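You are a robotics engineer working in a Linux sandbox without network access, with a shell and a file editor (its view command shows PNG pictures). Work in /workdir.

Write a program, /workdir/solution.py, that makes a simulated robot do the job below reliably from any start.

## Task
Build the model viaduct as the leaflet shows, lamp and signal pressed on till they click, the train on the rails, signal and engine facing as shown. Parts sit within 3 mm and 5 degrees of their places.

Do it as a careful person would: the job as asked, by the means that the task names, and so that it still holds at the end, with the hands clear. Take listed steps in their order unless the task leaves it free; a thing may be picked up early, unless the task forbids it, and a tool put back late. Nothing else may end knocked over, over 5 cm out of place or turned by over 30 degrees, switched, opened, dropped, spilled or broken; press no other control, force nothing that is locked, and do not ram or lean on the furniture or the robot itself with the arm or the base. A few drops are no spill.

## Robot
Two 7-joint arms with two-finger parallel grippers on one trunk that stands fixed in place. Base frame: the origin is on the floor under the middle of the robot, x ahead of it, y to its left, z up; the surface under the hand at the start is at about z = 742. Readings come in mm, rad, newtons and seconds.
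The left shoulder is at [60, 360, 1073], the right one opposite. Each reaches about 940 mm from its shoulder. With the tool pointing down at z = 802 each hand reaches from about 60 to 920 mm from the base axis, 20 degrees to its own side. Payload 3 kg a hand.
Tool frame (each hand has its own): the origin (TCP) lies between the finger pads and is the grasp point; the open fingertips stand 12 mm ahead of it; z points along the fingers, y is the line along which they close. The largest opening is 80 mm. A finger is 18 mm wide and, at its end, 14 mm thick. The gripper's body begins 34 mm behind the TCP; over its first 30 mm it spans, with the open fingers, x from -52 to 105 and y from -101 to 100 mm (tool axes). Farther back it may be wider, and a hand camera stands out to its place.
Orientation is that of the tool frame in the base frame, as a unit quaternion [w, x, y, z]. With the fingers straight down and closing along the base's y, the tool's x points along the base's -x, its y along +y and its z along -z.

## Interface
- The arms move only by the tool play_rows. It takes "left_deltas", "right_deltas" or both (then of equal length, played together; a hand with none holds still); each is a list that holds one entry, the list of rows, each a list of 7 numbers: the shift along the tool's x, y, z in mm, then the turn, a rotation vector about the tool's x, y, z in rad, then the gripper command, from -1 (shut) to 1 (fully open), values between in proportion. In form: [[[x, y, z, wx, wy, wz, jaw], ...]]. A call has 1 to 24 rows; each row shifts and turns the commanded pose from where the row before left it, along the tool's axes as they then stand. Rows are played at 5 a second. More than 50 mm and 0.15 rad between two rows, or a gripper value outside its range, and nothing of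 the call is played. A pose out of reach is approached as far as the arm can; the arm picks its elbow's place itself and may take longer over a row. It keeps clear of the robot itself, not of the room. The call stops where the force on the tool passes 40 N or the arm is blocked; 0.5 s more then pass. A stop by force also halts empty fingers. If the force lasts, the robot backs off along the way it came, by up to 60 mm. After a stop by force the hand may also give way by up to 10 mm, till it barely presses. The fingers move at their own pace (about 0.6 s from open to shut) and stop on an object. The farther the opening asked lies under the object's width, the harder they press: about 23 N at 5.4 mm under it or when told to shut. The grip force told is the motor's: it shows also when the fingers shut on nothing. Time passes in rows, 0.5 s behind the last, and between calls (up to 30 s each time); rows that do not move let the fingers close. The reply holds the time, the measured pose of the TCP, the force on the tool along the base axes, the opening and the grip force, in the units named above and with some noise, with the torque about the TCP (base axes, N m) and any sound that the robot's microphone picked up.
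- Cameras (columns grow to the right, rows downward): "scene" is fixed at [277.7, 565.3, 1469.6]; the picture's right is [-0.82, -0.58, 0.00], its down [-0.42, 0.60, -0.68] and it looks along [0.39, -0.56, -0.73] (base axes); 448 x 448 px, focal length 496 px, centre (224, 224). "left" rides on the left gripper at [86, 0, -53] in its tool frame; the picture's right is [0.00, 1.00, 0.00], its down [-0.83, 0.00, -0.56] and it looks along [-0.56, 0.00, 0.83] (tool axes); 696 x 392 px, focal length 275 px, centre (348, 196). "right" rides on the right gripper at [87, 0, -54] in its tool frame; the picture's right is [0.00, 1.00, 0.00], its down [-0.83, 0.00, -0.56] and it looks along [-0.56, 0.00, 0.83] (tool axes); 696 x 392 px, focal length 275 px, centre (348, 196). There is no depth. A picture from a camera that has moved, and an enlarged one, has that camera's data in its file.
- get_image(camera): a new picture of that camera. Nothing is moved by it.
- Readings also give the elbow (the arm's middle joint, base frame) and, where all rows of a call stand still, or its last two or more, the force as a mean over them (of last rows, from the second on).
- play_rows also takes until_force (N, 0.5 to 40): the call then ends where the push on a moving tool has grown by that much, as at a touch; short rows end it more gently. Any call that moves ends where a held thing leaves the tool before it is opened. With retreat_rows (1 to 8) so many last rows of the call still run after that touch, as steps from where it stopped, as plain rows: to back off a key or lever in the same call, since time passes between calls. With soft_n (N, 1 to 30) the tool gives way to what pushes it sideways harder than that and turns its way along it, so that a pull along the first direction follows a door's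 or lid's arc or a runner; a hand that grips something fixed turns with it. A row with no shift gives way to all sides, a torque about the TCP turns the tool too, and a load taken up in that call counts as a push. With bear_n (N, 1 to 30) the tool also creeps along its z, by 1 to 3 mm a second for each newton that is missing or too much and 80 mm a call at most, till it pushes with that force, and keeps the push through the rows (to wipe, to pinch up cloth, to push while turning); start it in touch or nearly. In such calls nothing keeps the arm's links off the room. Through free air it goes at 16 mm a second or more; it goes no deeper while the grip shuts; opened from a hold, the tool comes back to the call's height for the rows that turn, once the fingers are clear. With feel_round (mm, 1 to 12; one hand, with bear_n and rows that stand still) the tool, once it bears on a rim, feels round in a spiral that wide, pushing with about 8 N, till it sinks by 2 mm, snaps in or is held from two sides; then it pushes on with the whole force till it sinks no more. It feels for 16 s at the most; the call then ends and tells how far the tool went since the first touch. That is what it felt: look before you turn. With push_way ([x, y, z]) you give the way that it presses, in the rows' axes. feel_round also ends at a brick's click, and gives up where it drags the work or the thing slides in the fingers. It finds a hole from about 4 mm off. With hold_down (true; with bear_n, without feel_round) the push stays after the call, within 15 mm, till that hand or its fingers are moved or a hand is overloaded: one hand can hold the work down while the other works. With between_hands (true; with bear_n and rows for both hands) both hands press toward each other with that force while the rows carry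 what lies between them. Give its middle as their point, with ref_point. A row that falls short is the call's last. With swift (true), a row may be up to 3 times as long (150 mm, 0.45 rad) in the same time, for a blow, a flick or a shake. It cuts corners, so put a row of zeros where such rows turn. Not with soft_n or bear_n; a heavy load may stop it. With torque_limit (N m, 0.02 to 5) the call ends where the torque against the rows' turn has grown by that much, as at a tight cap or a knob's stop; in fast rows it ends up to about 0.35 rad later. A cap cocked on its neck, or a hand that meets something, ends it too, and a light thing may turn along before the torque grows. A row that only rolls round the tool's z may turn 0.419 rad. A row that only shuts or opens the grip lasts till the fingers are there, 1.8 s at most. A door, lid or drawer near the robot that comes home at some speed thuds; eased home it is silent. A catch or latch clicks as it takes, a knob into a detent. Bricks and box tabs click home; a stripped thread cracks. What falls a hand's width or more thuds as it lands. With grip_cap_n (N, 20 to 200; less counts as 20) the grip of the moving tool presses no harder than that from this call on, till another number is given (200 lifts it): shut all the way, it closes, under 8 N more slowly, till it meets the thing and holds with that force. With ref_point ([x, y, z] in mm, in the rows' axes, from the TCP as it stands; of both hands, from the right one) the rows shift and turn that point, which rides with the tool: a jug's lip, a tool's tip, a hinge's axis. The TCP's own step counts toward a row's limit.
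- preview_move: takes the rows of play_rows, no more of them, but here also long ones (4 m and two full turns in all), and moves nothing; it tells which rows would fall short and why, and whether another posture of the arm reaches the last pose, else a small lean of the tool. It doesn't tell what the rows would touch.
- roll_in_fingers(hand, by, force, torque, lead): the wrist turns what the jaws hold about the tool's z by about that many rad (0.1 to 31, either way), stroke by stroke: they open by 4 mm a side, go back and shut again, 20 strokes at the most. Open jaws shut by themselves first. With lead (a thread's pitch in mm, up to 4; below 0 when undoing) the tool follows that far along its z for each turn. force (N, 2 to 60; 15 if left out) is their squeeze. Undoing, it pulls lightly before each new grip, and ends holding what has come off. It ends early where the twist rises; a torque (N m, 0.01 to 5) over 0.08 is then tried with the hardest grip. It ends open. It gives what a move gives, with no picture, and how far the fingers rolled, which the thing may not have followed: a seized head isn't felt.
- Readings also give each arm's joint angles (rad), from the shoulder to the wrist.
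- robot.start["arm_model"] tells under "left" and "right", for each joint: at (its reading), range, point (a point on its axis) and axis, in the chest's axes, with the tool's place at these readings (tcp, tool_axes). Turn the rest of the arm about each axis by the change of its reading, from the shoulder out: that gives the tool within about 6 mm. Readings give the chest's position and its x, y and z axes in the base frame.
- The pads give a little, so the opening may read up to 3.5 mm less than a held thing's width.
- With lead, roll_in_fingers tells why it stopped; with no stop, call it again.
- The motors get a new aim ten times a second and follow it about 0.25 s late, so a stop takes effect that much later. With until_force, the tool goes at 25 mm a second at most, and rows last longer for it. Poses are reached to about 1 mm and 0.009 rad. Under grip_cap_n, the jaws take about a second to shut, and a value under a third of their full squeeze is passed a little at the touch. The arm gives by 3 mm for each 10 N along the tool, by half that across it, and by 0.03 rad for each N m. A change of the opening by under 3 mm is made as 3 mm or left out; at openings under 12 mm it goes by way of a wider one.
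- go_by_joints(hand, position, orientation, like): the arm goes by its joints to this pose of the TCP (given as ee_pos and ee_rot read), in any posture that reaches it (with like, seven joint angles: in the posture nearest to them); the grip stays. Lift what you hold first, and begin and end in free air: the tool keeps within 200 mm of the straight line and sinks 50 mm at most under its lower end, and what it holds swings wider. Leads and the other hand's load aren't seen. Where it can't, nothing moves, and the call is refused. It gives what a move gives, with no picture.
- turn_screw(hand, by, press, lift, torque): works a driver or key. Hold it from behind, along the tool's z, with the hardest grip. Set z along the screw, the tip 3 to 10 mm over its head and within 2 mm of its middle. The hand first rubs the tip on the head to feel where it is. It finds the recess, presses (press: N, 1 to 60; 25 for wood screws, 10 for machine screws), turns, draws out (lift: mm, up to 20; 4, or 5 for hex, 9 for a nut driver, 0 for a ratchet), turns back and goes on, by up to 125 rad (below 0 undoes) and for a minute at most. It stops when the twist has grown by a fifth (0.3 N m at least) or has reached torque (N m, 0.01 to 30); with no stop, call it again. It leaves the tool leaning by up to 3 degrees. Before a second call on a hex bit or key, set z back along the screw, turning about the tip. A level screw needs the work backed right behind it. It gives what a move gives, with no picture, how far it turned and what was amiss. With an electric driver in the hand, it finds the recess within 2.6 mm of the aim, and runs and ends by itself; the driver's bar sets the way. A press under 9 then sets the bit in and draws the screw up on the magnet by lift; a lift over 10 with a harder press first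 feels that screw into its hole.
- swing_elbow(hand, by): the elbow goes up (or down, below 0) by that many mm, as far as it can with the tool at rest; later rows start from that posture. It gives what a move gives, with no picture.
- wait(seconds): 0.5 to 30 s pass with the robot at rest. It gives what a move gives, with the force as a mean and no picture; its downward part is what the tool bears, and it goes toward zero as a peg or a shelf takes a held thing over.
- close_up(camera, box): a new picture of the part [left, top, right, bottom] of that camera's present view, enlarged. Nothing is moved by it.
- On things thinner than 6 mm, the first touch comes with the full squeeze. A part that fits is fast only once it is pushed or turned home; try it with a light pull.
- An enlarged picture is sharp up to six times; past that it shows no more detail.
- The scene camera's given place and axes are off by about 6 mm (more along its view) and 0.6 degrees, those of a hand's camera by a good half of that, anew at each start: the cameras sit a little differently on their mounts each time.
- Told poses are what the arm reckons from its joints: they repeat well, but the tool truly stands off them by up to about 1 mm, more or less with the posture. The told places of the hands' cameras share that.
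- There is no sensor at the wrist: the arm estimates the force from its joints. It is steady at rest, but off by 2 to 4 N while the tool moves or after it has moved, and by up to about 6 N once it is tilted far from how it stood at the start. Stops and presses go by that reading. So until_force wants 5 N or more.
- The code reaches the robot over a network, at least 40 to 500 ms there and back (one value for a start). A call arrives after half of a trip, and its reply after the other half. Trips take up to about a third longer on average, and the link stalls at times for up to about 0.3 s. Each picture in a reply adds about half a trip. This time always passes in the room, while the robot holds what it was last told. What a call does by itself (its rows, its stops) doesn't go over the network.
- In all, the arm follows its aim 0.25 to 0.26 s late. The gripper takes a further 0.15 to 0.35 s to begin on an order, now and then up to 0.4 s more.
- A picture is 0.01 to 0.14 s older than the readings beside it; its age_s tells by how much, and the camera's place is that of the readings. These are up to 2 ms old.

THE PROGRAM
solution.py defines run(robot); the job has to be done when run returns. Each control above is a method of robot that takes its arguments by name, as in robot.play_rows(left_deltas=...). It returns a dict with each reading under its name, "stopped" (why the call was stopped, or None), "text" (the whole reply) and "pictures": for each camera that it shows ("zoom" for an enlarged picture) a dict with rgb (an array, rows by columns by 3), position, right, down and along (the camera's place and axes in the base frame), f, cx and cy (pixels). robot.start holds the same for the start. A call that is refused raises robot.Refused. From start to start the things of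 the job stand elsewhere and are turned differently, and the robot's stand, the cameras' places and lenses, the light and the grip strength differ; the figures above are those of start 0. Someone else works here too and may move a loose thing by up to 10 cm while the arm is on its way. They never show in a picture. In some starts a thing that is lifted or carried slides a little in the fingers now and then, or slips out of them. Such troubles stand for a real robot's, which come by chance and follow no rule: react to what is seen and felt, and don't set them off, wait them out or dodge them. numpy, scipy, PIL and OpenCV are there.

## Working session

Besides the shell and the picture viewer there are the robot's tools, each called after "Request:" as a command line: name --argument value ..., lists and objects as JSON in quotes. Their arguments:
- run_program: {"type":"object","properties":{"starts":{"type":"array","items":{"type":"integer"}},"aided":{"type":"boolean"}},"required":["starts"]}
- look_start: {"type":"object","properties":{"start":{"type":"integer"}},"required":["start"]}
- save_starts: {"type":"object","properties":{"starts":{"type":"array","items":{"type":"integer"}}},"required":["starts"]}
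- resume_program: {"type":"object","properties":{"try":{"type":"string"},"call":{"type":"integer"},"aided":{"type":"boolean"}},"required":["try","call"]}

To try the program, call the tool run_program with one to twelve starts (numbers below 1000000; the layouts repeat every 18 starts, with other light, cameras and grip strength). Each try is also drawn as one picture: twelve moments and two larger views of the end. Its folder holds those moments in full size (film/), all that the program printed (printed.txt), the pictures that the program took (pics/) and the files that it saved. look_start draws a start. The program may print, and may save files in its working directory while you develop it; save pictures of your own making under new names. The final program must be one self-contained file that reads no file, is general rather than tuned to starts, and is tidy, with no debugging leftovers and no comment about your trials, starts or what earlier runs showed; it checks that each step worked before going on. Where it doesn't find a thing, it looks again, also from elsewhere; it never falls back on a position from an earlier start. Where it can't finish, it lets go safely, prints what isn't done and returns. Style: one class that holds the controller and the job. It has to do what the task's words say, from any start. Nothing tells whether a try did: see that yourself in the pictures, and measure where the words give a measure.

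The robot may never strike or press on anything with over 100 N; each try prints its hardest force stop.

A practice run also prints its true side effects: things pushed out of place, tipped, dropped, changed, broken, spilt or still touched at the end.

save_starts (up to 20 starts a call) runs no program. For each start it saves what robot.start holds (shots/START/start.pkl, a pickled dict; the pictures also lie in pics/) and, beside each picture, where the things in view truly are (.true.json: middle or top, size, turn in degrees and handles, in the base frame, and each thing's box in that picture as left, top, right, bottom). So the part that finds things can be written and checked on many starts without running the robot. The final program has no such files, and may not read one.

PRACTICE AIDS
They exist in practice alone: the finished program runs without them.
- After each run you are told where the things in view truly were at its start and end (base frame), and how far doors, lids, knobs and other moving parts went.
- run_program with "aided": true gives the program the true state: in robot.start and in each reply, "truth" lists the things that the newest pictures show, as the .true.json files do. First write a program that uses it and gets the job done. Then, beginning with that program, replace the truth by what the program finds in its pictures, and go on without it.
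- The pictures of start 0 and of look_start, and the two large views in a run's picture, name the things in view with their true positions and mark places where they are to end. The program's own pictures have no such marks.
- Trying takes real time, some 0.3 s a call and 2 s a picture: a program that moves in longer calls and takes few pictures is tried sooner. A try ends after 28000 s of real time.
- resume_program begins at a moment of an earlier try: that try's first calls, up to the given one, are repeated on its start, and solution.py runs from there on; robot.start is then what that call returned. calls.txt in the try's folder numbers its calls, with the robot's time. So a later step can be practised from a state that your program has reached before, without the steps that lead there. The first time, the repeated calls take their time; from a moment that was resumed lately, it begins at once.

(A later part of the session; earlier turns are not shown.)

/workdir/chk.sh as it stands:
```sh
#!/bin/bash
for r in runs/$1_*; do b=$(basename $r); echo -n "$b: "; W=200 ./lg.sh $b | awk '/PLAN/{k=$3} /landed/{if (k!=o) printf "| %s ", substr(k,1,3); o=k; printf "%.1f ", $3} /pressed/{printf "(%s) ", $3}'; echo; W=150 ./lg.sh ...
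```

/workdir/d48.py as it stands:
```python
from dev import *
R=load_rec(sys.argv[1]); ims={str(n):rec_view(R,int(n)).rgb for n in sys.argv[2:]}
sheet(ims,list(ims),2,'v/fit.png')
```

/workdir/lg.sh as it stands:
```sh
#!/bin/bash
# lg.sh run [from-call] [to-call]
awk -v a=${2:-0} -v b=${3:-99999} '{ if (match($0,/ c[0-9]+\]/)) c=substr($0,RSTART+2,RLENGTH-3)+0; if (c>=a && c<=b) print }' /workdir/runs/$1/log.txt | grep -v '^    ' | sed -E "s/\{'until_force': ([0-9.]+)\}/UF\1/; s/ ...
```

Request:
run_program --starts '[108,109,110,111,112,113,114]'

```text
start 108: the program ran to its end; ended at 1222 s after 518 calls; force stops 0; side effects: none; picture: runs/051_start108/film.png
truly, at the start (base frame, mm): scenic river base middle [643.0, -15.0, 750.0], turned -90.0 degrees; tall brick abutment middle [797.0, 299.0, 789.0], turned 100.0 degrees; brick pier middle [609.0, 278.0, 771.0], turned -57.0 degrees; long brick parapet middle [586.0, -254.0, 751.0], turned -73.0 degrees; tall brick abutment middle [744.0, 169.0, 789.0], turned 107.0 degrees; brick pier middle [754.0, 53.0, 771.0], turned -85.0 degrees; long brick parapet middle [750.0, -282.0, 751.0], turned -3.0 degrees; brick arch middle [463.0, 289.0, 762.0], turned 89.0 degrees; brick arch middle [462.0, 199.0, 761.0], turned 165.0 degrees; brick arch middle [663.0, 199.0, 762.0], turned 60.0 degrees; viaduct deck middle [528.0, -16.0, 753.0], turned -95.0 degrees; railway track middle [486.0, -277.0, 748.0], turned -108.0 degrees; model steam engine middle [751.0, -131.0, 762.0], turned -152.0 degrees; model coal wagon middle [741.0, -65.0, 756.0], turned -110.0 degrees; model lineside hut middle [585.0, 182.0, 757.0], turned 4.0 degrees; model lamp post middle [708.0, -238.0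, 748.0], turned 172.0 degrees
truly, at the end (base frame, mm): scenic river base middle [643.0, -15.0, 750.0], turned -90.0 degrees; tall brick abutment middle [643.0, -121.0, 799.0], turned -90.0 degrees; brick pier middle [643.0, 20.0, 781.0], turned -90.0 degrees; long brick parapet middle [621.0, -15.0, 860.0], turned 90.0 degrees; tall brick abutment middle [643.0, 91.0, 799.0], turned 90.0 degrees; brick pier middle [643.0, -50.0, 781.0], turned -90.0 degrees; long brick parapet middle [664.0, -15.0, 860.0], turned -90.0 degrees; brick arch middle [643.0, -15.0, 826.0], turned 90.0 degrees; brick arch middle [643.0, 55.0, 826.0], turned -90.0 degrees; brick arch middle [643.0, -85.0, 826.0], turned 90.0 degrees; viaduct deck middle [643.0, -15.0, 852.0], turned -90.0 degrees; railway track middle [643.0, -16.0, 858.0], turned -90.0 degrees; model steam engine middle [642.0, -50.0, 881.0], turned -90.0 degrees; model coal wagon middle [643.0, 21.0, 875.0], turned -90.0 degrees; model lineside hut middle [599.0, 55.0, 767.0], turned 90.0 degrees; model lamp post middle [665.0, 88.0, 881.0], turned 90.0 degrees

start 109: the program ran to its end; ended at 2377 s after 804 calls; force stops 0; side effects: none; picture: runs/051_start109/film.png
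truly, at the start (base frame, mm): scenic river base middle [620.0, -82.0, 750.0], turned -86.0 degrees; tall brick abutment middle [733.0, 180.0, 789.0], turned -156.0 degrees; brick pier middle [729.0, 275.0, 771.0], turned 61.0 degrees; long brick parapet middle [565.0, -341.0, 751.0], turned -89.0 degrees; tall brick abutment middle [659.0, 207.0, 789.0], turned -148.0 degrees; brick pier middle [624.0, 104.0, 771.0], turned 24.0 degrees; long brick parapet middle [629.0, -335.0, 751.0], turned -85.0 degrees; brick arch middle [473.0, 259.0, 761.0], turned -29.0 degrees; brick arch middle [488.0, 166.0, 762.0], turned 42.0 degrees; brick arch middle [587.0, 210.0, 762.0], turned -86.0 degrees; viaduct deck middle [463.0, -63.0, 752.0], turned -68.0 degrees; railway track middle [514.0, -323.0, 748.0], turned -85.0 degrees; model steam engine middle [710.0, -389.0, 762.0], turned -139.0 degrees; model coal wagon middle [688.0, -317.0, 756.0], turned -170.0 degrees; model lineside hut middle [734.0, 35.0, 757.0], turned -25.0 degrees; model lamp post middle [781.0, -419.0, 748.0], turned -71.0 degrees
truly, at the end (base frame, mm): scenic river base middle [620.0, -82.0, 750.0], turned -86.0 degrees; tall brick abutment middle [614.0, 24.0, 799.0], turned 93.0 degrees; brick pier middle [618.0, -47.0, 781.0], turned -86.0 degrees; long brick parapet middle [600.0, -84.0, 860.0], turned -86.0 degrees; tall brick abutment middle [627.0, -188.0, 799.0], turned -86.0 degrees; brick pier middle [623.0, -117.0, 781.0], turned 93.0 degrees; long brick parapet middle [643.0, -80.0, 860.0], turned -86.0 degrees; brick arch middle [621.0, -82.0, 826.0], turned -86.0 degrees; brick arch middle [625.0, -152.0, 826.0], turned -86.0 degrees; brick arch middle [616.0, -12.0,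 826.0], turned -86.0 degrees; viaduct deck middle [621.0, -82.0, 852.0], turned -86.0 degrees; railway track middle [622.0, -82.0, 858.0], turned -86.0 degrees; model steam engine middle [710.0, -389.0, 762.0], turned -139.0 degrees; model coal wagon middle [688.0, -317.0, 756.0], turned -170.0 degrees; model lineside hut middle [572.0, -15.0, 767.0], turned -87.0 degrees; model lamp post middle [636.0, 22.0, 881.0], turned 94.0 degrees
Gave up: the signal is nowhere to be seen. Not built in: signal, wagon, engine.

start 110: the program ran to its end; ended at 1690 s after 682 calls; force stops 0; side effects: none; picture: runs/051_start110/film.png
truly, at the start (base frame, mm): scenic river base middle [743.0, -65.0, 750.0], turned -90.0 degrees; tall brick abutment middle [773.0, 170.0, 789.0], turned 5.0 degrees; brick pier middle [840.0, 78.0, 771.0], turned -19.0 degrees; long brick parapet middle [651.0, -338.0, 751.0], turned -89.0 degrees; tall brick abutment middle [867.0, 197.0, 789.0], turned 7.0 degrees; brick pier middle [907.0, 275.0, 771.0], turned 17.0 degrees; long brick parapet middle [686.0, -303.0, 751.0], turned -95.0 degrees; brick arch middle [683.0, 235.0, 762.0], turned -77.0 degrees; brick arch middle [562.0, 117.0, 761.0], turned -124.0 degrees; brick arch middle [785.0, 260.0, 762.0], turned 49.0 degrees; viaduct deck middle [559.0, -52.0, 752.0], turned -135.0 degrees; railway track middle [603.0, -325.0, 748.0], turned -91.0 degrees; model steam engine middle [851.0, -194.0, 762.0], turned 66.0 degrees; model coal wagon middle [783.0, -250.0, 756.0], turned 129.0 degrees; model lineside hut middle [677.0, 143.0, 757.0], turned -13.0 degrees; model lamp post middle [834.0, -293.0, 748.0], turned 86.0 degrees
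truly, at the end (base frame, mm): scenic river base middle [743.0, -65.0, 750.0], turned -90.0 degrees; tall brick abutment middle [743.0, 41.0, 799.0], turned 90.0 degrees; brick pier middle [743.0, -30.0, 781.0], turned -90.0 degrees; long brick parapet middle [721.0, -64.0, 860.0], turned -90.0 degrees; tall brick abutment middle [744.0, -171.0, 799.0], turned -90.0 degrees; brick pier middle [744.0, -100.0, 781.0], turned -90.0 degrees; long brick parapet middle [765.0, -65.0, 860.0], turned -90.0 degrees; brick arch middle [743.0, -134.0, 826.0], turned -90.0 degrees; brick arch middle [743.0, 6.0, 826.0], turned -90.0 degrees; brick arch middle [743.0, -64.0, 826.0], turned -90.0 degrees; viaduct deck middle [743.0, -64.0, 852.0], turned -90.0 degrees; railway track middle [743.0, -64.0, 858.0], turned -90.0 degrees; model steam engine middle [744.0, -100.0, 881.0], turned -89.0 degrees; model coal wagon middle [743.0, -29.0, 875.0], turned 91.0 degrees; model lineside hut middle [700.0, 5.0, 767.0], turned 90.0 degrees; model lamp post middle [764.0, 39.0, 881.0], turned 90.0 degrees

start 111: the program ran to its end; ended at 1218 s after 568 calls; force stops 0; side effects: none; picture: runs/051_start111/film.png
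truly, at the start (base frame, mm): scenic river base middle [671.0, -27.0, 750.0], turned -73.0 degrees; tall brick abutment middle [697.0, 276.0, 789.0], turned 68.0 degrees; brick pier middle [607.0, 200.0, 771.0], turned -82.0 degrees; long brick parapet middle [633.0, -287.0, 751.0], turned -90.0 degrees; tall brick abutment middle [609.0, 273.0, 789.0], turned -108.0 degrees; brick pier middle [681.0, 210.0, 771.0], turned 140.0 degrees; long brick parapet middle [587.0, -336.0, 751.0], turned -93.0 degrees; brick arch middle [473.0, 300.0, 762.0], turned -67.0 degrees; brick arch middle [508.0, 200.0, 762.0], turned -92.0 degrees; brick arch middle [605.0, 336.0, 762.0], turned 176.0 degrees; viaduct deck middle [525.0, -91.0, 753.0], turned -89.0 degrees; railway track middle [472.0, -326.0, 748.0], turned 129.0 degrees; model steam engine middle [702.0, -245.0, 762.0], turned 148.0 degrees; model coal wagon middle [760.0, -372.0, 756.0], turned 115.0 degrees; model lineside hut middle [513.0, 95.0, 757.0], turned -22.0 degrees; model lamp post middle [710.0, -303.0, 748.0], turned 53.0 degrees
truly, at the end (base frame, mm): scenic river base middle [672.0, -28.0, 750.0], turned -73.0 degrees; tall brick abutment middle [640.0, 73.0, 799.0], turned 107.0 degrees; brick pier middle [661.0, 6.0, 781.0], turned -72.0 degrees; long brick parapet middle [651.0, -35.0, 860.0], turned -73.0 degrees; tall brick abutment middle [703.0, -129.0, 799.0], turned -73.0 degrees; brick pier middle [682.0, -61.0, 781.0], turned 107.0 degrees; long brick parapet middle [692.0, -22.0, 860.0], turned 107.0 degrees; brick arch middle [651.0, 39.0, 826.0], turned -73.0 degrees; brick arch middle [672.0, -27.0, 826.0], turned -73.0 degrees; brick arch middle [692.0, -95.0, 826.0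], turned -73.0 degrees; viaduct deck middle [671.0, -29.0, 852.0], turned -73.0 degrees; railway track middle [671.0, -29.0, 858.0], turned 107.0 degrees; model steam engine middle [682.0, -62.0, 881.0], turned -72.0 degrees; model coal wagon middle [661.0, 6.0, 875.0], turned -73.0 degrees; model lineside hut middle [609.0, 26.0, 767.0], turned -73.0 degrees; model lamp post middle [661.0, 76.0, 881.0], turned 108.0 degrees

start 112: the program ran to its end; ended at 932 s after 478 calls; force stops 0; side effects: none; picture: runs/051_start112/film.png
truly, at the start (base frame, mm): scenic river base middle [640.0, 75.0, 750.0], turned 93.0 degrees; tall brick abutment middle [773.0, 371.0, 789.0], turned -140.0 degrees; brick pier middle [743.0, 238.0, 771.0], turned 174.0 degrees; long brick parapet middle [530.0, -180.0, 751.0], turned -98.0 degrees; tall brick abutment middle [608.0, 457.0, 789.0], turned 85.0 degrees; brick pier middle [688.0, 369.0, 771.0], turned -44.0 degrees; long brick parapet middle [648.0, -170.0, 751.0], turned -86.0 degrees; brick arch middle [508.0, 410.0, 762.0], turned -87.0 degrees; brick arch middle [509.0, 302.0, 762.0], turned 106.0 degrees; brick arch middle [601.0, 365.0, 762.0], turned -79.0 degrees; viaduct deck middle [521.0, 83.0, 753.0], turned -91.0 degrees; railway track middle [471.0, -167.0, 748.0], turned -89.0 degrees; model steam engine middle [590.0, -294.0, 762.0], turned -4.0 degrees; model coal wagon middle [689.0, -261.0, 756.0], turned 83.0 degrees; model lineside hut middle [686.0, 287.0, 757.0], turned 19.0 degrees; model lamp post middle [773.0, 46.0, 750.0], turned 180.0 degrees
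truly, at the end (base frame, mm): scenic river base middle [641.0, 75.0, 750.0], turned 93.0 degrees; tall brick abutment middle [636.0, 180.0, 799.0], turned 93.0 degrees; brick pier middle [639.0, 110.0, 781.0], turned 93.0 degrees; long brick parapet middle [662.0, 74.0, 860.0], turned -87.0 degrees; tall brick abutment middle [646.0, -31.0, 799.0], turned -87.0 degrees; brick pier middle [643.0, 39.0, 781.0], turned -87.0 degrees; long brick parapet middle [619.0, 72.0, 860.0], turned -87.0 degrees; brick arch middle [644.0, 4.0, 826.0], turned -87.0 degrees; brick arch middle [641.0, 74.0, 826.0], turned 93.0 degrees; brick arch middle [637.0, 144.0, 826.0], turned 93.0 degrees; viaduct deck middle [641.0, 73.0, 852.0], turned 93.0 degrees; railway track middle [640.0, 73.0, 858.0], turned -87.0 degrees; model steam engine middle [639.0, 109.0, 881.0], turned 93.0 degrees; model coal wagon middle [643.0, 37.0, 875.0], turned 93.0 degrees; model lineside hut middle [688.0, 7.0, 767.0], turned -87.0 degrees; model lamp post middle [624.0, -31.0, 881.0], turned -86.0 degrees

start 113: the program ran to its end; ended at 1101 s after 510 calls; force stops 0; side effects: none; picture: runs/051_start113/film.png
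truly, at the start (base frame, mm): scenic river base middle [643.0, -15.0, 750.0], turned -90.0 degrees; tall brick abutment middle [787.0, 289.0, 789.0], turned -161.0 degrees; brick pier middle [695.0, 187.0, 771.0], turned 177.0 degrees; long brick parapet middle [556.0, -229.0, 751.0], turned -91.0 degrees; tall brick abutment middle [626.0, 187.0, 789.0], turned -111.0 degrees; brick pier middle [753.0, 180.0, 771.0], turned -168.0 degrees; long brick parapet middle [728.0, -360.0, 751.0], turned -12.0 degrees; brick arch middle [472.0, 310.0, 761.0], turned -32.0 degrees; brick arch middle [458.0, 180.0, 761.0], turned -33.0 degrees; brick arch middle [576.0, 298.0, 762.0], turned -91.0 degrees; viaduct deck middle [535.0, 0.0, 753.0], turned -87.0 degrees; railway track middle [474.0, -259.0, 748.0], turned -109.0 degrees; model steam engine middle [721.0, -209.0, 762.0], turned -152.0 degrees; model coal wagon middle [708.0, -271.0, 756.0], turned 157.0 degrees; model lineside hut middle [563.0, 207.0, 757.0], turned -157.0 degrees; model lamp post middle [780.0, -281.0, 748.0], turned 52.0 degrees
truly, at the end (base frame, mm): scenic river base middle [643.0, -15.0, 750.0], turned -90.0 degrees; tall brick abutment middle [643.0, 91.0, 799.0], turned 90.0 degrees; brick pier middle [643.0, -50.0, 781.0], turned -90.0 degrees; long brick parapet middle [621.0, -16.0, 860.0], turned -90.0 degrees; tall brick abutment middle [643.0, -121.0, 799.0], turned -90.0 degrees; brick pier middle [643.0, 20.0, 781.0], turned 90.0 degrees; long brick parapet middle [665.0, -16.0, 860.0], turned -90.0 degrees; brick arch middle [643.0, 55.0, 826.0], turned 90.0 degrees; brick arch middle [643.0, -15.0, 826.0], turned -90.0 degrees; brick arch middle [643.0, -85.0, 826.0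], turned 90.0 degrees; viaduct deck middle [643.0, -15.0, 852.0], turned -90.0 degrees; railway track middle [643.0, -15.0, 858.0], turned -90.0 degrees; model steam engine middle [643.0, -50.0, 881.0], turned -89.0 degrees; model coal wagon middle [643.0, 20.0, 875.0], turned -90.0 degrees; model lineside hut middle [599.0, 55.0, 767.0], turned 90.0 degrees; model lamp post middle [665.0, 88.0, 881.0], turned 90.0 degrees

start 114: the program ran to its end; ended at 1078 s after 509 calls; force stops 0; side effects: none; picture: runs/051_start114/film.png
truly, at the start (base frame, mm): scenic river base middle [707.0, -87.0, 750.0], turned -86.0 degrees; tall brick abutment middle [778.0, 295.0, 789.0], turned -142.0 degrees; brick pier middle [714.0, 271.0, 771.0], turned 13.0 degrees; long brick parapet middle [600.0, -364.0, 751.0], turned 84.0 degrees; tall brick abutment middle [764.0, 191.0, 789.0], turned -121.0 degrees; brick pier middle [682.0, 148.0, 771.0], turned -84.0 degrees; long brick parapet middle [727.0, -267.0, 751.0], turned -171.0 degrees; brick arch middle [512.0, 195.0, 761.0], turned -167.0 degrees; brick arch middle [514.0, 110.0, 762.0], turned 99.0 degrees; brick arch middle [666.0, 203.0, 762.0], turned -177.0 degrees; viaduct deck middle [527.0, -78.0, 752.0], turned -60.0 degrees; railway track middle [515.0, -389.0, 748.0], turned 64.0 degrees; model steam engine middle [810.0, -346.0, 762.0], turned 41.0 degrees; model coal wagon middle [539.0, -242.0, 756.0], turned 81.0 degrees; model lineside hut middle [526.0, 261.0, 757.0], turned 153.0 degrees; model lamp post middle [720.0, -353.0, 748.0], turned -58.0 degrees
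truly, at the end (base frame, mm): scenic river base middle [707.0, -87.0, 750.0], turned -86.0 degrees; tall brick abutment middle [700.0, 19.0, 799.0], turned 94.0 degrees; brick pier middle [705.0, -52.0, 781.0], turned 94.0 degrees; long brick parapet middle [728.0, -85.0, 860.0], turned 94.0 degrees; tall brick abutment middle [714.0, -192.0, 799.0], turned -86.0 degrees; brick pier middle [709.0, -122.0, 781.0], turned -86.0 degrees; long brick parapet middle [684.0, -88.0, 860.0], turned 94.0 degrees; brick arch middle [702.0, -16.0, 826.0], turned 94.0 degrees; brick arch middle [711.0, -156.0, 826.0], turned -86.0 degrees; brick arch middle [707.0, -87.0, 826.0], turned 94.0 degrees; viaduct deck middle [706.0, -87.0, 852.0], turned -86.0 degrees; railway track middle [706.0, -87.0, 858.0], turned 94.0 degrees; model steam engine middle [708.0, -122.0, 881.0], turned -86.0 degrees; model coal wagon middle [704.0, -49.0, 875.0], turned 94.0 degrees; model lineside hut middle [658.0, -20.0, 767.0], turned -86.0 degrees; model lamp post middle [721.0, 17.0, 881.0], turned 94.0 degrees
```

```bash
cd /workdir; ./chk.sh 051 2>&1 | cut -c1-250
```

```text
051_start108: | abu 0.3 0.3 | pie -0.1 -0.5 | hut 0.3 | arc 0.6 -0.1 0.0 | dec 0.6 | tra -1.0 0.6 -0.9 | par 0.3 3.2 0.2 1.3 3.9 1.1 | lam -0.7 (True) | sig 2.2 (True) | wag -0.4 | eng -0.1 
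051_start109: | abu 0.4 0.3 | pie -0.3 0.5 | hut 0.0 | arc -0.3 0.6 -0.2 | dec 0.4 | tra -0.2 2.2 -0.3 | par -0.5 2.2 -0.5 0.0 2.7 -0.4 | lam 0.7 (True) 
[c434] MISHAP the signal slipped out of the fingers
[c455] closely signal [ 534. -100.6 751.8] 4 [0.0, 0.82] <529.9,-128.5,750.5 yaw-93.3 tilt94.3>
[c465] MISHAP the signal is not where it was
[c484] closely signal [ 532.2 -101.3 751.7] 4 [0.0, 0.79] <529.7,-129.4,751.7 yaw-97.1 tilt96.1>
[c496] MISHAP the signal is not where it was
[c513] MISHAP the fingers met something on their way to the signal
[c535] closely signal [ 531.6 -100.4 751.4] 4 [0.0, 0.79] <530.6,-128.4,752.8 yaw-93.6 tilt96.6>
[c542] MISHAP the fingers met something on their way to the signal
[c561] closely signal [ 531.6 -100.2 751.4] 4 [0.0, 0.73] <530.2,-128.4,751.9 yaw-90.6 tilt96.1>
[c570] MISHAP the fingers met something on their way to the signal
[c592] closely signal [ 531.7 -100.5 751.2] 4 [0.0, 0.74] <530.5,-128.4,751.5 yaw-91.7 tilt96.1>
[c599] MISHAP the fingers met something on their way to the signal
[c620] closely signal [ 531.7 -100.4 751.4] 4 [0.0, 0.68] <530.5,-128.4,751.0 yaw-95.9 tilt95.4>
[c627] MISHAP the fingers met something on their way to the signal
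[c647] closely signal [ 531.7 -100.1 751.7] 3 [0.0, 0.7] <530.1,-128.2,750.6 yaw-99.9 tilt94.4>
[c653] MISHAP the fingers met something on their way to the signal
[c672] closely signal [ 531.7 -100.1 751.5] 3 [0.0, 0.7] <530.4,-128.2,751.2 yaw-97.3 tilt95.8>
[c681] MISHAP the fingers met something on their way to the signal
[c705] closely signal [710.8 -48.1 851. ] 4 [0.0, 0.11] <737.1,-97.1,747.4 yaw-39.3 tilt94.0>
[c716] closely signal [ 531.7 -100.2 751.6] 4 [0.0, 0.73] <530.5,-128.3,751.3 yaw-100.1 tilt96.1>
[c725] MISHAP the fingers met something on their way to the signal
[c744] closely signal [701.4 66.8 851. ] 4 [0.0, 0.11] <642.2,105.7,749.7 yaw114.5 tilt96.2>
[c756] closely signal [ 705.1 -168.2 868.5] 4 [0.0, 0.06] <644.0,-235.0,742.0 yaw3.6 tilt1.0>
[c796] closely signal [785.3 102.7 854.9] 4 [0.0, 0.22] <806.6,68.3,747.7 yaw-60.1 tilt96.2>
[c801] closely signal [ 836.9 -496. 750.9] 2 [0.0, 0.1] <831.9,-570.4,749.3 yaw-70.0 tilt96.1>
[c801] MISHAP the signal is nowhere to be seen
051_start110: | abu 0.7 0.5 | pie 0.5 0.6 | hut 0.0 | arc -0.2 -0.2 -0.0 | dec -0.8 | tra -0.6 1.8 -0.6 | par 0.6 1.6 0.5 1.4 0.7 1.1 1.4 0.9 0.5 1.1 0.3 0.5 0.5 0.7 1.4 1.1 3.0 2.8 3.0 2.9 3.0 3.0 2.9 2.9 1.4 2.4 1.5 2.0 1.6 1.6 2.1 2.1 1.5 4.0 3.4 
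[c43] closely parapet [837.6 317.7 751.8] 4 [0.0, 0.09] <789.9,364.4,743.8 yaw-0.1 tilt2.6>
[c50] closely signal [901.6 126.4 750.9] 3 [0.0, 0.16] <900.3,153.7,750.3 yaw117.7 tilt94.6>
[c58] closely signal [902. 89.9 750.9] 3 [0.0, 0.12] <905.2,114.5,751.3 yaw95.6 tilt96.9>
051_start111: | abu 1.6 0.6 | pie -0.3 0.3 | hut 1.4 | arc -0.1 0.5 0.5 | dec -0.9 | tra -0.9 -0.1 -1.1 1.6 -1.4 | par -0.6 2.2 -0.6 0.6 3.6 0.4 | lam -0.5 (True) | sig 0.5 (True) | wag 1.3 | eng 0.5 
[c155] MISHAP the arch slipped out of the fingers
[c268] MISHAP the track slipped out of the fingers
[c287] MISHAP the track slipped out of the fingers
[c564] closely wagon [661.2 6.8 876.2] 4 [0.0, 0.68] <660.1,6.8,863.2 yaw-72.6 tilt0.6>
051_start112: | abu 0.6 0.7 | pie 0.4 0.2 | hut 1.2 | arc -0.1 0.2 0.4 | dec -0.8 | tra -0.2 1.1 -0.4 | par -0.6 1.4 -0.5 -1.2 1.2 -1.5 | lam 1.1 (True) | sig 0.8 (True) | wag -0.5 | eng -0.2 
051_start113: | abu 0.1 0.4 | pie 0.5 0.4 | hut 0.8 | arc 0.8 -0.6 -0.5 | dec -0.2 | tra 1.0 1.3 0.8 2.6 0.9 | par -1.1 1.8 -0.8 -0.2 1.7 -0.2 | lam -1.1 (True) | sig 1.4 (True) | wag -0.1 | eng 0.4 
051_start114: | abu 0.0 -0.3 | pie 0.6 0.2 | hut 3.7 5.5 -0.1 | arc 0.1 0.3 -0.1 | dec -0.6 | tra 1.0 2.5 0.9 | par -0.3 2.0 -0.2 -1.0 0.8 -0.8 | lam 0.6 (True) | sig 1.4 (True) | wag -0.8 | eng -0.4 
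```

```bash
cd /workdir && W=170 ./lg.sh 051_start109 | grep -E 'signal' | head -50
```

```text
[c49] found signal 0.73 <686.1,-57.1,750.7 yaw148.1 tilt95.6>
[c49] PLAN signal left cost 34.08 w 4.60 lean 21 21 from <686.1,-57.1,750.7 yaw148.1 tilt95.6> to <394.3,-213.9,748.2 yaw28.1 tilt95.6>
[c54] loose v21 signal 0.98 <686.7,-56.3,751.5 yaw147.6 tilt96.4> d [0.7 0.5 0.4] [-0.7 0.4 -0.5]
[c61] load v22 signal 0.82 <394.8,-214.1,773.4 yaw28.2 tilt95.5> d [-0.8 0.1 -0.2] [-0.7 0.9 -0.1]
[c408] PLAN signal right cost 20.43 w 4.60 lean 29 66 from <393.7,-213.9,748.2 yaw28.3 tilt95.4> to <432.8,0.0,740.0 yaw0.0 tilt0.0>
[c412] loose v98 signal 0.92 <394.5,-213.7,748.9 yaw28.5 tilt96.4> d [0.9 0.3 0.2] [0.7 0.8 0.2]
[c418] load v99 signal 0.82 <433.4,-0.1,766.4 yaw0.1 tilt0.5> d [-0.1 0.2 -0.4] [-0.7 -0.1 -0. ]
[c423] PLAN signal left cost 2.27 w 4.60 lean 15 15 from <432.7,0.5,740.0 yaw0.0 tilt0.3> to slot
[c428] loose v101 signal 0.85 <433.0,1.0,740.7 yaw0.3 tilt1.0> d [0.7 0.7 0.8] [-0.2 0.7 0.3]
[c434] MISHAP the signal slipped out of the fingers
[c455] closely signal [ 534. -100.6 751.8] 4 [0.0, 0.82] <529.9,-128.5,750.5 yaw-93.3 tilt94.3>
[c455] DRAG signal left 5.40 <534.1,-100.8,777.2 yaw180.0 tilt180.0> [-80. 0. 0.]
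[c465] loose v109 signal 0.01 <452.6,-132.4,750.9 yaw-103.7 tilt95.0> d [ 4.5 -4.2 0.1] [-0.6 0.6 -4.7]
[c465] MISHAP the signal is not where it was
[c484] closely signal [ 532.2 -101.3 751.7] 4 [0.0, 0.79] <529.7,-129.4,751.7 yaw-97.1 tilt96.1>
[c484] DRAG signal left 6.45 <532.5,-101.5,775.5 yaw180.0 tilt180.0> [-69.3 40. 0. ]
[c496] loose v117 signal 0.02 <457.1,-92.7,751.8 yaw-98.9 tilt96.5> d [-2.9 -2.7 -0.1] [-0.5 0. -2. ]
[c496] MISHAP the signal is not where it was
[c504] found signal 0.73 <530.2,-128.3,751.2 yaw-95.7 tilt96.0>
[c504] PLAN signal left cost 55.46 w 4.60 lean 36 36 from <530.2,-128.3,751.2 yaw-95.7 tilt96.0> to <476.0,181.3,750.3 yaw174.3 tilt96.0>
[c510] loose v121 signal 0.98 <530.0,-127.7,751.5 yaw-96.6 tilt96.1> d [-0.2 0.6 0.2] [-0. 0.1 0.1]
[c513] MISHAP the fingers met something on their way to the signal
[c535] closely signal [ 531.6 -100.4 751.4] 4 [0.0, 0.79] <530.6,-128.4,752.8 yaw-93.6 tilt96.6>
[c535] PLAN signal left cost 57.64 w 4.60 lean 37 37 from <530.6,-128.4,752.8 yaw-93.6 tilt96.6> to <355.4,165.1,748.4 yaw146.4 tilt96.6>
[c539] loose v129 signal 0.96 <530.1,-127.7,752.2 yaw-96.7 tilt96.0> d [-0.5 0.6 -0.3] [ 0.6 0.3 -0. ]
[c542] MISHAP the fingers met something on their way to the signal
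[c561] closely signal [ 531.6 -100.2 751.4] 4 [0.0, 0.73] <530.2,-128.4,751.9 yaw-90.6 tilt96.1>
[c561] PLAN signal left cost 57.36 w 4.60 lean 36 36 from <530.2,-128.4,751.9 yaw-90.6 tilt96.1> to <413.9,36.5,748.3 yaw-120.6 tilt96.1>
[c567] loose v137 signal 0.97 <530.1,-127.8,751.8 yaw-96.4 tilt96.0> d [-0.1 0.6 -0.1] [0.1 0.6 0.1]
[c570] MISHAP the fingers met something on their way to the signal
[c592] closely signal [ 531.7 -100.5 751.2] 4 [0.0, 0.74] <530.5,-128.4,751.5 yaw-91.7 tilt96.1>
[c592] PLAN signal left cost 58.64 w 4.60 lean 36 36 from <530.5,-128.4,751.5 yaw-91.7 tilt96.1> to <416.2,204.9,748.3 yaw118.3 tilt96.1>
[c596] loose v145 signal 0.94 <530.0,-127.6,751.7 yaw-97.1 tilt96.0> d [-0.5 0.8 0.2] [0.1 0.6 0.1]
[c599] MISHAP the fingers met something on their way to the signal
[c620] closely signal [ 531.7 -100.4 751.4] 4 [0.0, 0.68] <530.5,-128.4,751.0 yaw-95.9 tilt95.4>
[c620] PLAN signal left cost 54.88 w 4.60 lean 35 35 from <530.5,-128.4,751.0 yaw-95.9 tilt95.4> to <416.1,-35.2,748.2 yaw114.1 tilt95.4>
[c624] loose v153 signal 0.97 <530.0,-127.8,751.2 yaw-97.7 tilt95.5> d [-0.5 0.6 0.2] [-0.1 0.2 -0.1]
[c627] MISHAP the fingers met something on their way to the signal
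[c647] closely signal [ 531.7 -100.1 751.7] 3 [0.0, 0.7] <530.1,-128.2,750.6 yaw-99.9 tilt94.4>
[c647] PLAN signal left cost 42.88 w 4.60 lean 34 60 from <530.1,-128.2,750.6 yaw-99.9 tilt94.4> to <377.1,-86.8,740.0 yaw120.0 tilt0.0>
[c650] loose v160 signal 0.96 <529.3,-126.7,751.2 yaw-84.7 tilt96.0> d [-1.4 1.5 -0.2] [-1.6 -1.2 1.2]
[c653] MISHAP the fingers met something on their way to the signal
[c672] closely signal [ 531.7 -100.1 751.5] 3 [0.0, 0.7] <530.4,-128.2,751.2 yaw-97.3 tilt95.8>
[c672] PLAN signal left cost 56.28 w 4.60 lean 36 36 from <530.4,-128.2,751.2 yaw-97.3 tilt95.8> to <355.5,-134.9,748.3 yaw142.7 tilt95.8>
[c678] loose v167 signal 0.95 <529.9,-127.8,751.5 yaw-96.3 tilt95.7> d [-0.6 0.4 0.4] [ 0.1 -0.1 0.1]
[c681] MISHAP the fingers met something on their way to the signal
[c705] closely signal [710.8 -48.1 851. ] 4 [0.0, 0.11] <737.1,-97.1,747.4 yaw-39.3 tilt94.0>
[c716] closely signal [ 531.7 -100.2 751.6] 4 [0.0, 0.73] <530.5,-128.3,751.3 yaw-100.1 tilt96.1>
[c716] PLAN signal left cost 62.44 w 4.60 lean 36 36 from <530.5,-128.3,751.3 yaw-100.1 tilt96.1> to <366.2,-65.1,748.3 yaw109.9 tilt96.1>
[c722] loose v179 signal 0.97 <529.8,-127.9,751.6 yaw-96.7 tilt95.9> d [-0.7 0.4 0.4] [ 0.2 -0.4 0. ]
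```

View /workdir/runs/051_start109/film.png

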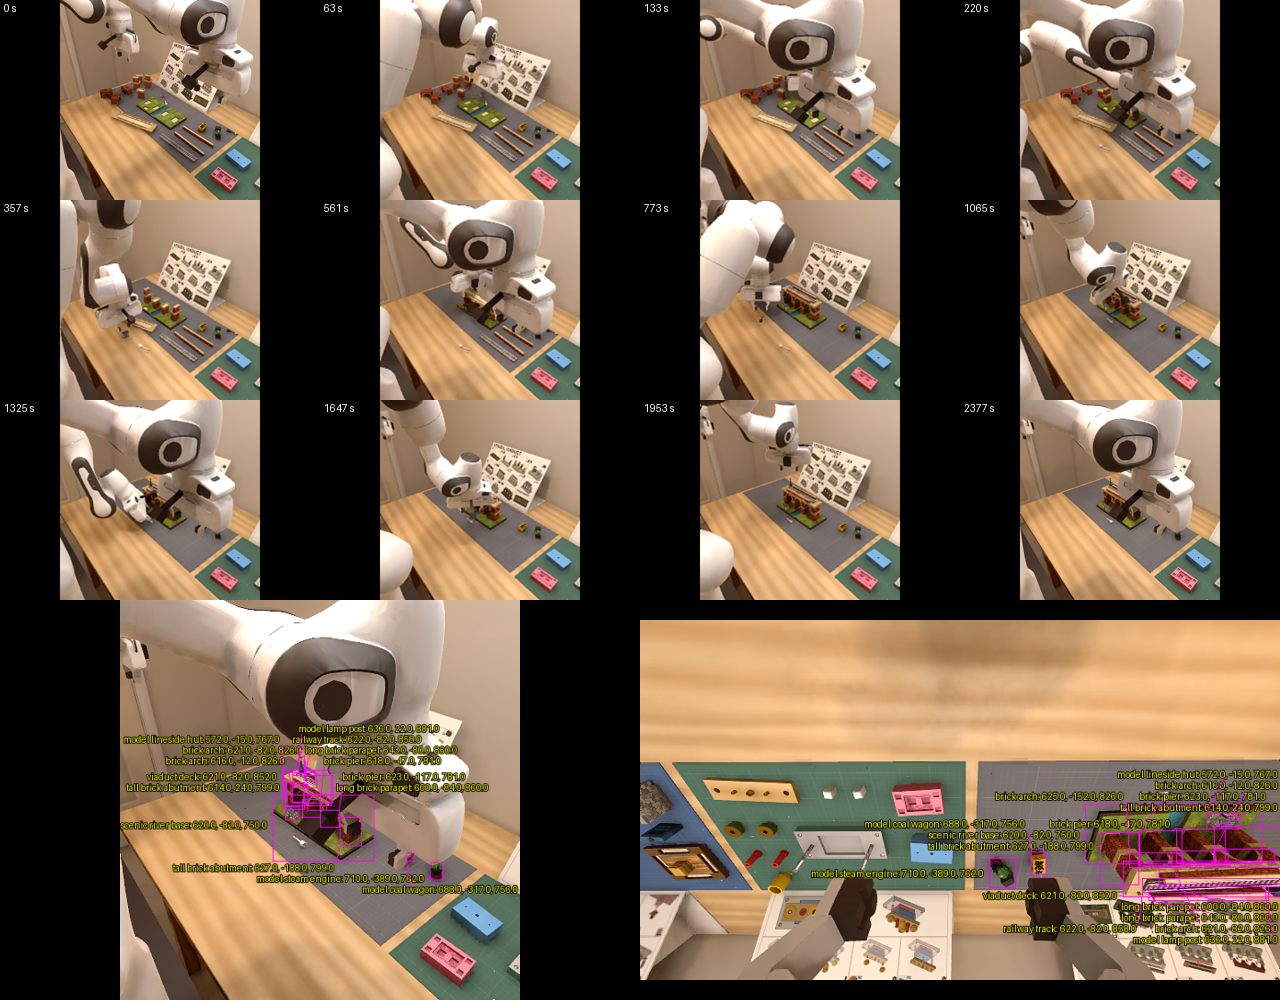

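```bash
cd /workdir && W=170 ./lg.sh 051_start109 455 466 | grep -vE 'review|built'; echo; W=170 ./lg.sh 051_start109 486 496 | grep -vE 'review|built'; echo; W=170 ./lg.sh 051_start109 504 514 | grep -vE 'review|built';  W=170 ./lg.sh 051_start109 539 542;  W=170 ./lg.sh 051_start109 650 653; python d48.py 051_start109 121 160
```

```text
[c455] closely signal [ 534. -100.6 751.8] 4 [0.0, 0.82] <529.9,-128.5,750.5 yaw-93.3 tilt94.3>
[c455] state 352
[c455] DRAG signal left 5.40 <534.1,-100.8,777.2 yaw180.0 tilt180.0> [-80. 0. 0.]
[c456] play l 1 t=982 [ 379.4 479.7 1059.4] err [-0.3 -0.2 -0.3] 0.26 F [2.9, 1.3, 1.5] gap 0.00 el 1369 
[c457] play r 24 t=988 [ 425.4 -344.4 995.5] err [-0.4 0.3 -0. ] 0.32 F [3.3, 2.4, -2.7] gap 63.20 el 1382 
[c458] play r 13 t=991 [ 379.3 -480. 1060.3] err [-0.7 0. 0.3] 0.28 F [3.2, 1.8, 0.1] gap 63.20 el 1373 
[c459] play l 21 t=996 [536.7 -99.8 807.6] err [2.6 1. 0.4] 0.16 F [0.3, -1.0, 0.2] gap 0.00 el 1258 
[c460] play l 6 UF10 t=998 [ 535.3 -100.2 780.7] err [1.2 0.6 0.5] 0.26 F [0.8, -0.6, 1.8] gap 0.00 el 1243 
[c461] play l 17 UF7 t=1002 [ 535.3 -100.2 765.1] err [1.2 0.6 0. ] 0.23 F [0.9, 2.0, 1.9] gap 0.00 el 1234 STOP16
[c462] play l 23 UF20 t=1007 [ 454.5 -101. 765.3] err [ 0.4 -0.2 0.2] 0.16 F [1.9, 0.2, 0.8] gap 0.00 el 1267 
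[c463] play l 10 t=1010 [ 454.2 -100.9 835.6] err [ 0.1 -0.1 0.5] 0.26 F [0.4, -1.7, -0.2] gap 0.00 el 1304 
[c464] play l 1 t=1012 [ 454.1 -100.9 835.5] err [-0. -0.1 0.2] 0.26 F [0.3, -1.7, 0.0] gap 79.50 el 1304 
[c465] loose v109 signal 0.01 <452.6,-132.4,750.9 yaw-103.7 tilt95.0> d [ 4.5 -4.2 0.1] [-0.6 0.6 -4.7]
[c465] better 0.01 <452.6,-132.4,750.9 yaw-103.7 tilt95.0>
[c465] MISHAP the signal is not where it was
[c466] play l 7 t=1014 [ 453.9 -100.7 880.5] err [-0.2 0.2 0.1] 0.16 F [0.7, -0.3, 0.7] gap 79.50 el 1325 
[c466] state 352

[c486] play r 24 t=1098 [ 429.7 -335.5 995.5] err [-0.6 0.5 0.1] 0.33 F [0.1, 4.3, -2.7] gap 63.20 el 1375 
[c487] play r 15 t=1102 [ 379.9 -479.3 1060.3] err [-0.1 0.7 0.3] 0.50 F [1.9, 2.4, -2.2] gap 63.20 el 1332 
[c488] play r 1 t=1103 [ 380. -479. 1060.3] err [0. 0.7 0.2] 0.57 F [1.7, 2.0, -1.7] gap 63.20 el 1332 
[c489] straighten right None
[c490] play l 21 t=1110 [ 534.8 -102.2 806.2] err [ 2.3 -0.7 0.7] 0.11 F [-0.3, 0.1, 1.2] gap 0.00 el 1258 
[c491] play l 6 UF10 t=1112 [ 533.6 -100.7 778.9] err [1.1 0.8 0.4] 0.16 F [0.1, 0.7, 1.2] gap 0.00 el 1244 
[c492] play l 17 UF7 t=1115 [ 534. -101.5 766.7] err [1.5 0. 0. ] 0.11 F [1.2, 0.8, 2.5] gap 0.00 el 1236 STOP13
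[c493] play l 23 UF20 t=1120 [463.8 -62.3 766.6] err [ 0.6 -0.8 -0.1] 0.16 F [1.5, -1.4, -0.7] gap 0.00 el 1280 
[c494] play l 10 t=1123 [463. -62.2 837. ] err [-0.2 -0.7 0.3] 0.16 F [0.2, -1.9, -0.9] gap 0.00 el 1317 
[c495] play l 1 t=1125 [463. -62.2 836.9] err [-0.1 -0.4 0.1] 0.16 F [0.1, -1.8, -0.9] gap 79.80 el 1317 
[c496] loose v117 signal 0.02 <457.1,-92.7,751.8 yaw-98.9 tilt96.5> d [-2.9 -2.7 -0.1] [-0.5 0. -2. ]
[c496] better 0.02 <457.1,-92.7,751.8 yaw-98.9 tilt96.5>
[c496] MISHAP the signal is not where it was

[c504] found signal 0.73 <530.2,-128.3,751.2 yaw-95.7 tilt96.0>
[c504] state 352
[c504] PLAN signal left cost 55.46 w 4.60 lean 36 36 from <530.2,-128.3,751.2 yaw-95.7 tilt96.0> to <476.0,181.3,750.3 yaw174.3 tilt96.0>
[c505] play l 1 t=1175 [ 378.6 480. 1059.4] err [-0.5 0. -0.4] 0.16 F [0.7, -0.9, 1.1] gap 59.80 el 1366 
[c506] play r 24 t=1181 [ 414.4 -312. 1040.4] err [-0.4 0.3 -0.9] 0.64 F [1.5, 3.1, 0.4] gap 63.20 el 1384 
[c507] play r 16 t=1185 [ 380.1 -481.2 1058.6] err [ 0.1 -1.2 -1.4] 0.58 F [0.8, 1.9, -2.2] gap 63.20 el 1373 
[c508] play l 24 t=1190 [464.6 150.4 967.5] err [1.9 0.4 0.6] 0.31 F [0.8, 1.6, 0.7] gap 59.80 el 1389 
[c509] play l 22 t=1198 [527.2 -94.5 808.9] err [2.1 0.8 0.2] 0.48 F [1.1, -0.2, 1.1] gap 59.80 el 1261 
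[c510] loose v121 signal 0.98 <530.0,-127.7,751.5 yaw-96.6 tilt96.1> d [-0.2 0.6 0.2] [-0. 0.1 0.1]
[c511] play l 4 UF10 t=1199 [525.2 -94.9 794.5] err [ 0.3 -0.2 0.5] 0.35 F [0.5, 0.9, 0.9] gap 59.80 el 1251 
[c512] play l 10 UF7 t=1202 [525.9 -94.8 764.5] err [ 1. -0.1 -0. ] 0.20 F [0.4, 0.8, 1.9] gap 59.80 el 1228 STOP10
[c513] play l 4 UF7 t=1204 [526.1 -94.5 764.4] err [ 1.2 0.2 -0. ] 0.47 F [0.3, 1.1, 2.0] gap 59.80 el 1229 STOP4
[c513] MISHAP the fingers met something on their way to the signal
[c514] play l 7 t=1206 [525.8 -94.8 809.5] err [ 0.9 -0.1 0.1] 0.36 F [0.8, 0.6, -0.4] gap 59.80 el 1262 
[c514] state 352
[c539] loose v129 signal 0.96 <530.1,-127.7,752.2 yaw-96.7 tilt96.0> d [-0.5 0.6 -0.3] [ 0.6 0.3 -0. ]
[c540] play l 4 UF10 t=1325 [525. -95.5 794.1] err [ 0.3 -0.5 -0.6] 0.21 F [-0.2, -1.5, 1.1] gap 59.80 el 1250 
[c541] play l 9 UF7 t=1328 [524.7 -95.4 763.1] err [-0.2 -0.5 -0. ] 0.25 F [-0.6, -1.4, 1.9] gap 59.80 el 1227 STOP9
[c542] play l 1 UF7 t=1328 [524.8 -95.4 762.8] err [-0.1 -0.5 3.1] 0.53 F [-2.2, -1.0, 6.5] gap 59.80 el 1226 
[c542] MISHAP the fingers met something on their way to the signal
[c650] loose v160 signal 0.96 <529.3,-126.7,751.2 yaw-84.7 tilt96.0> d [-1.4 1.5 -0.2] [-1.6 -1.2 1.2]
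[c651] play l 5 UF10 t=1802 [524.1 -93.5 793.9] err [-0.1 -0.2 0.3] 0.16 F [0.7, 0.0, 2.9] gap 59.80 el 1255 
[c652] play l 10 UF7 t=1805 [523.9 -94.1 763.6] err [-0.1 -0.5 0. ] 0.16 F [0.1, -0.4, 1.7] gap 59.80 el 1224 STOP10
[c653] play l 1 UF7 t=1806 [523.7 -93.6 763.2] err [-0.3 0. 0. ] 0.43 F [0.4, 0.1, 1.6] gap 59.80 el 1224 STOP1
[c653] MISHAP the fingers met something on their way to the signal
```

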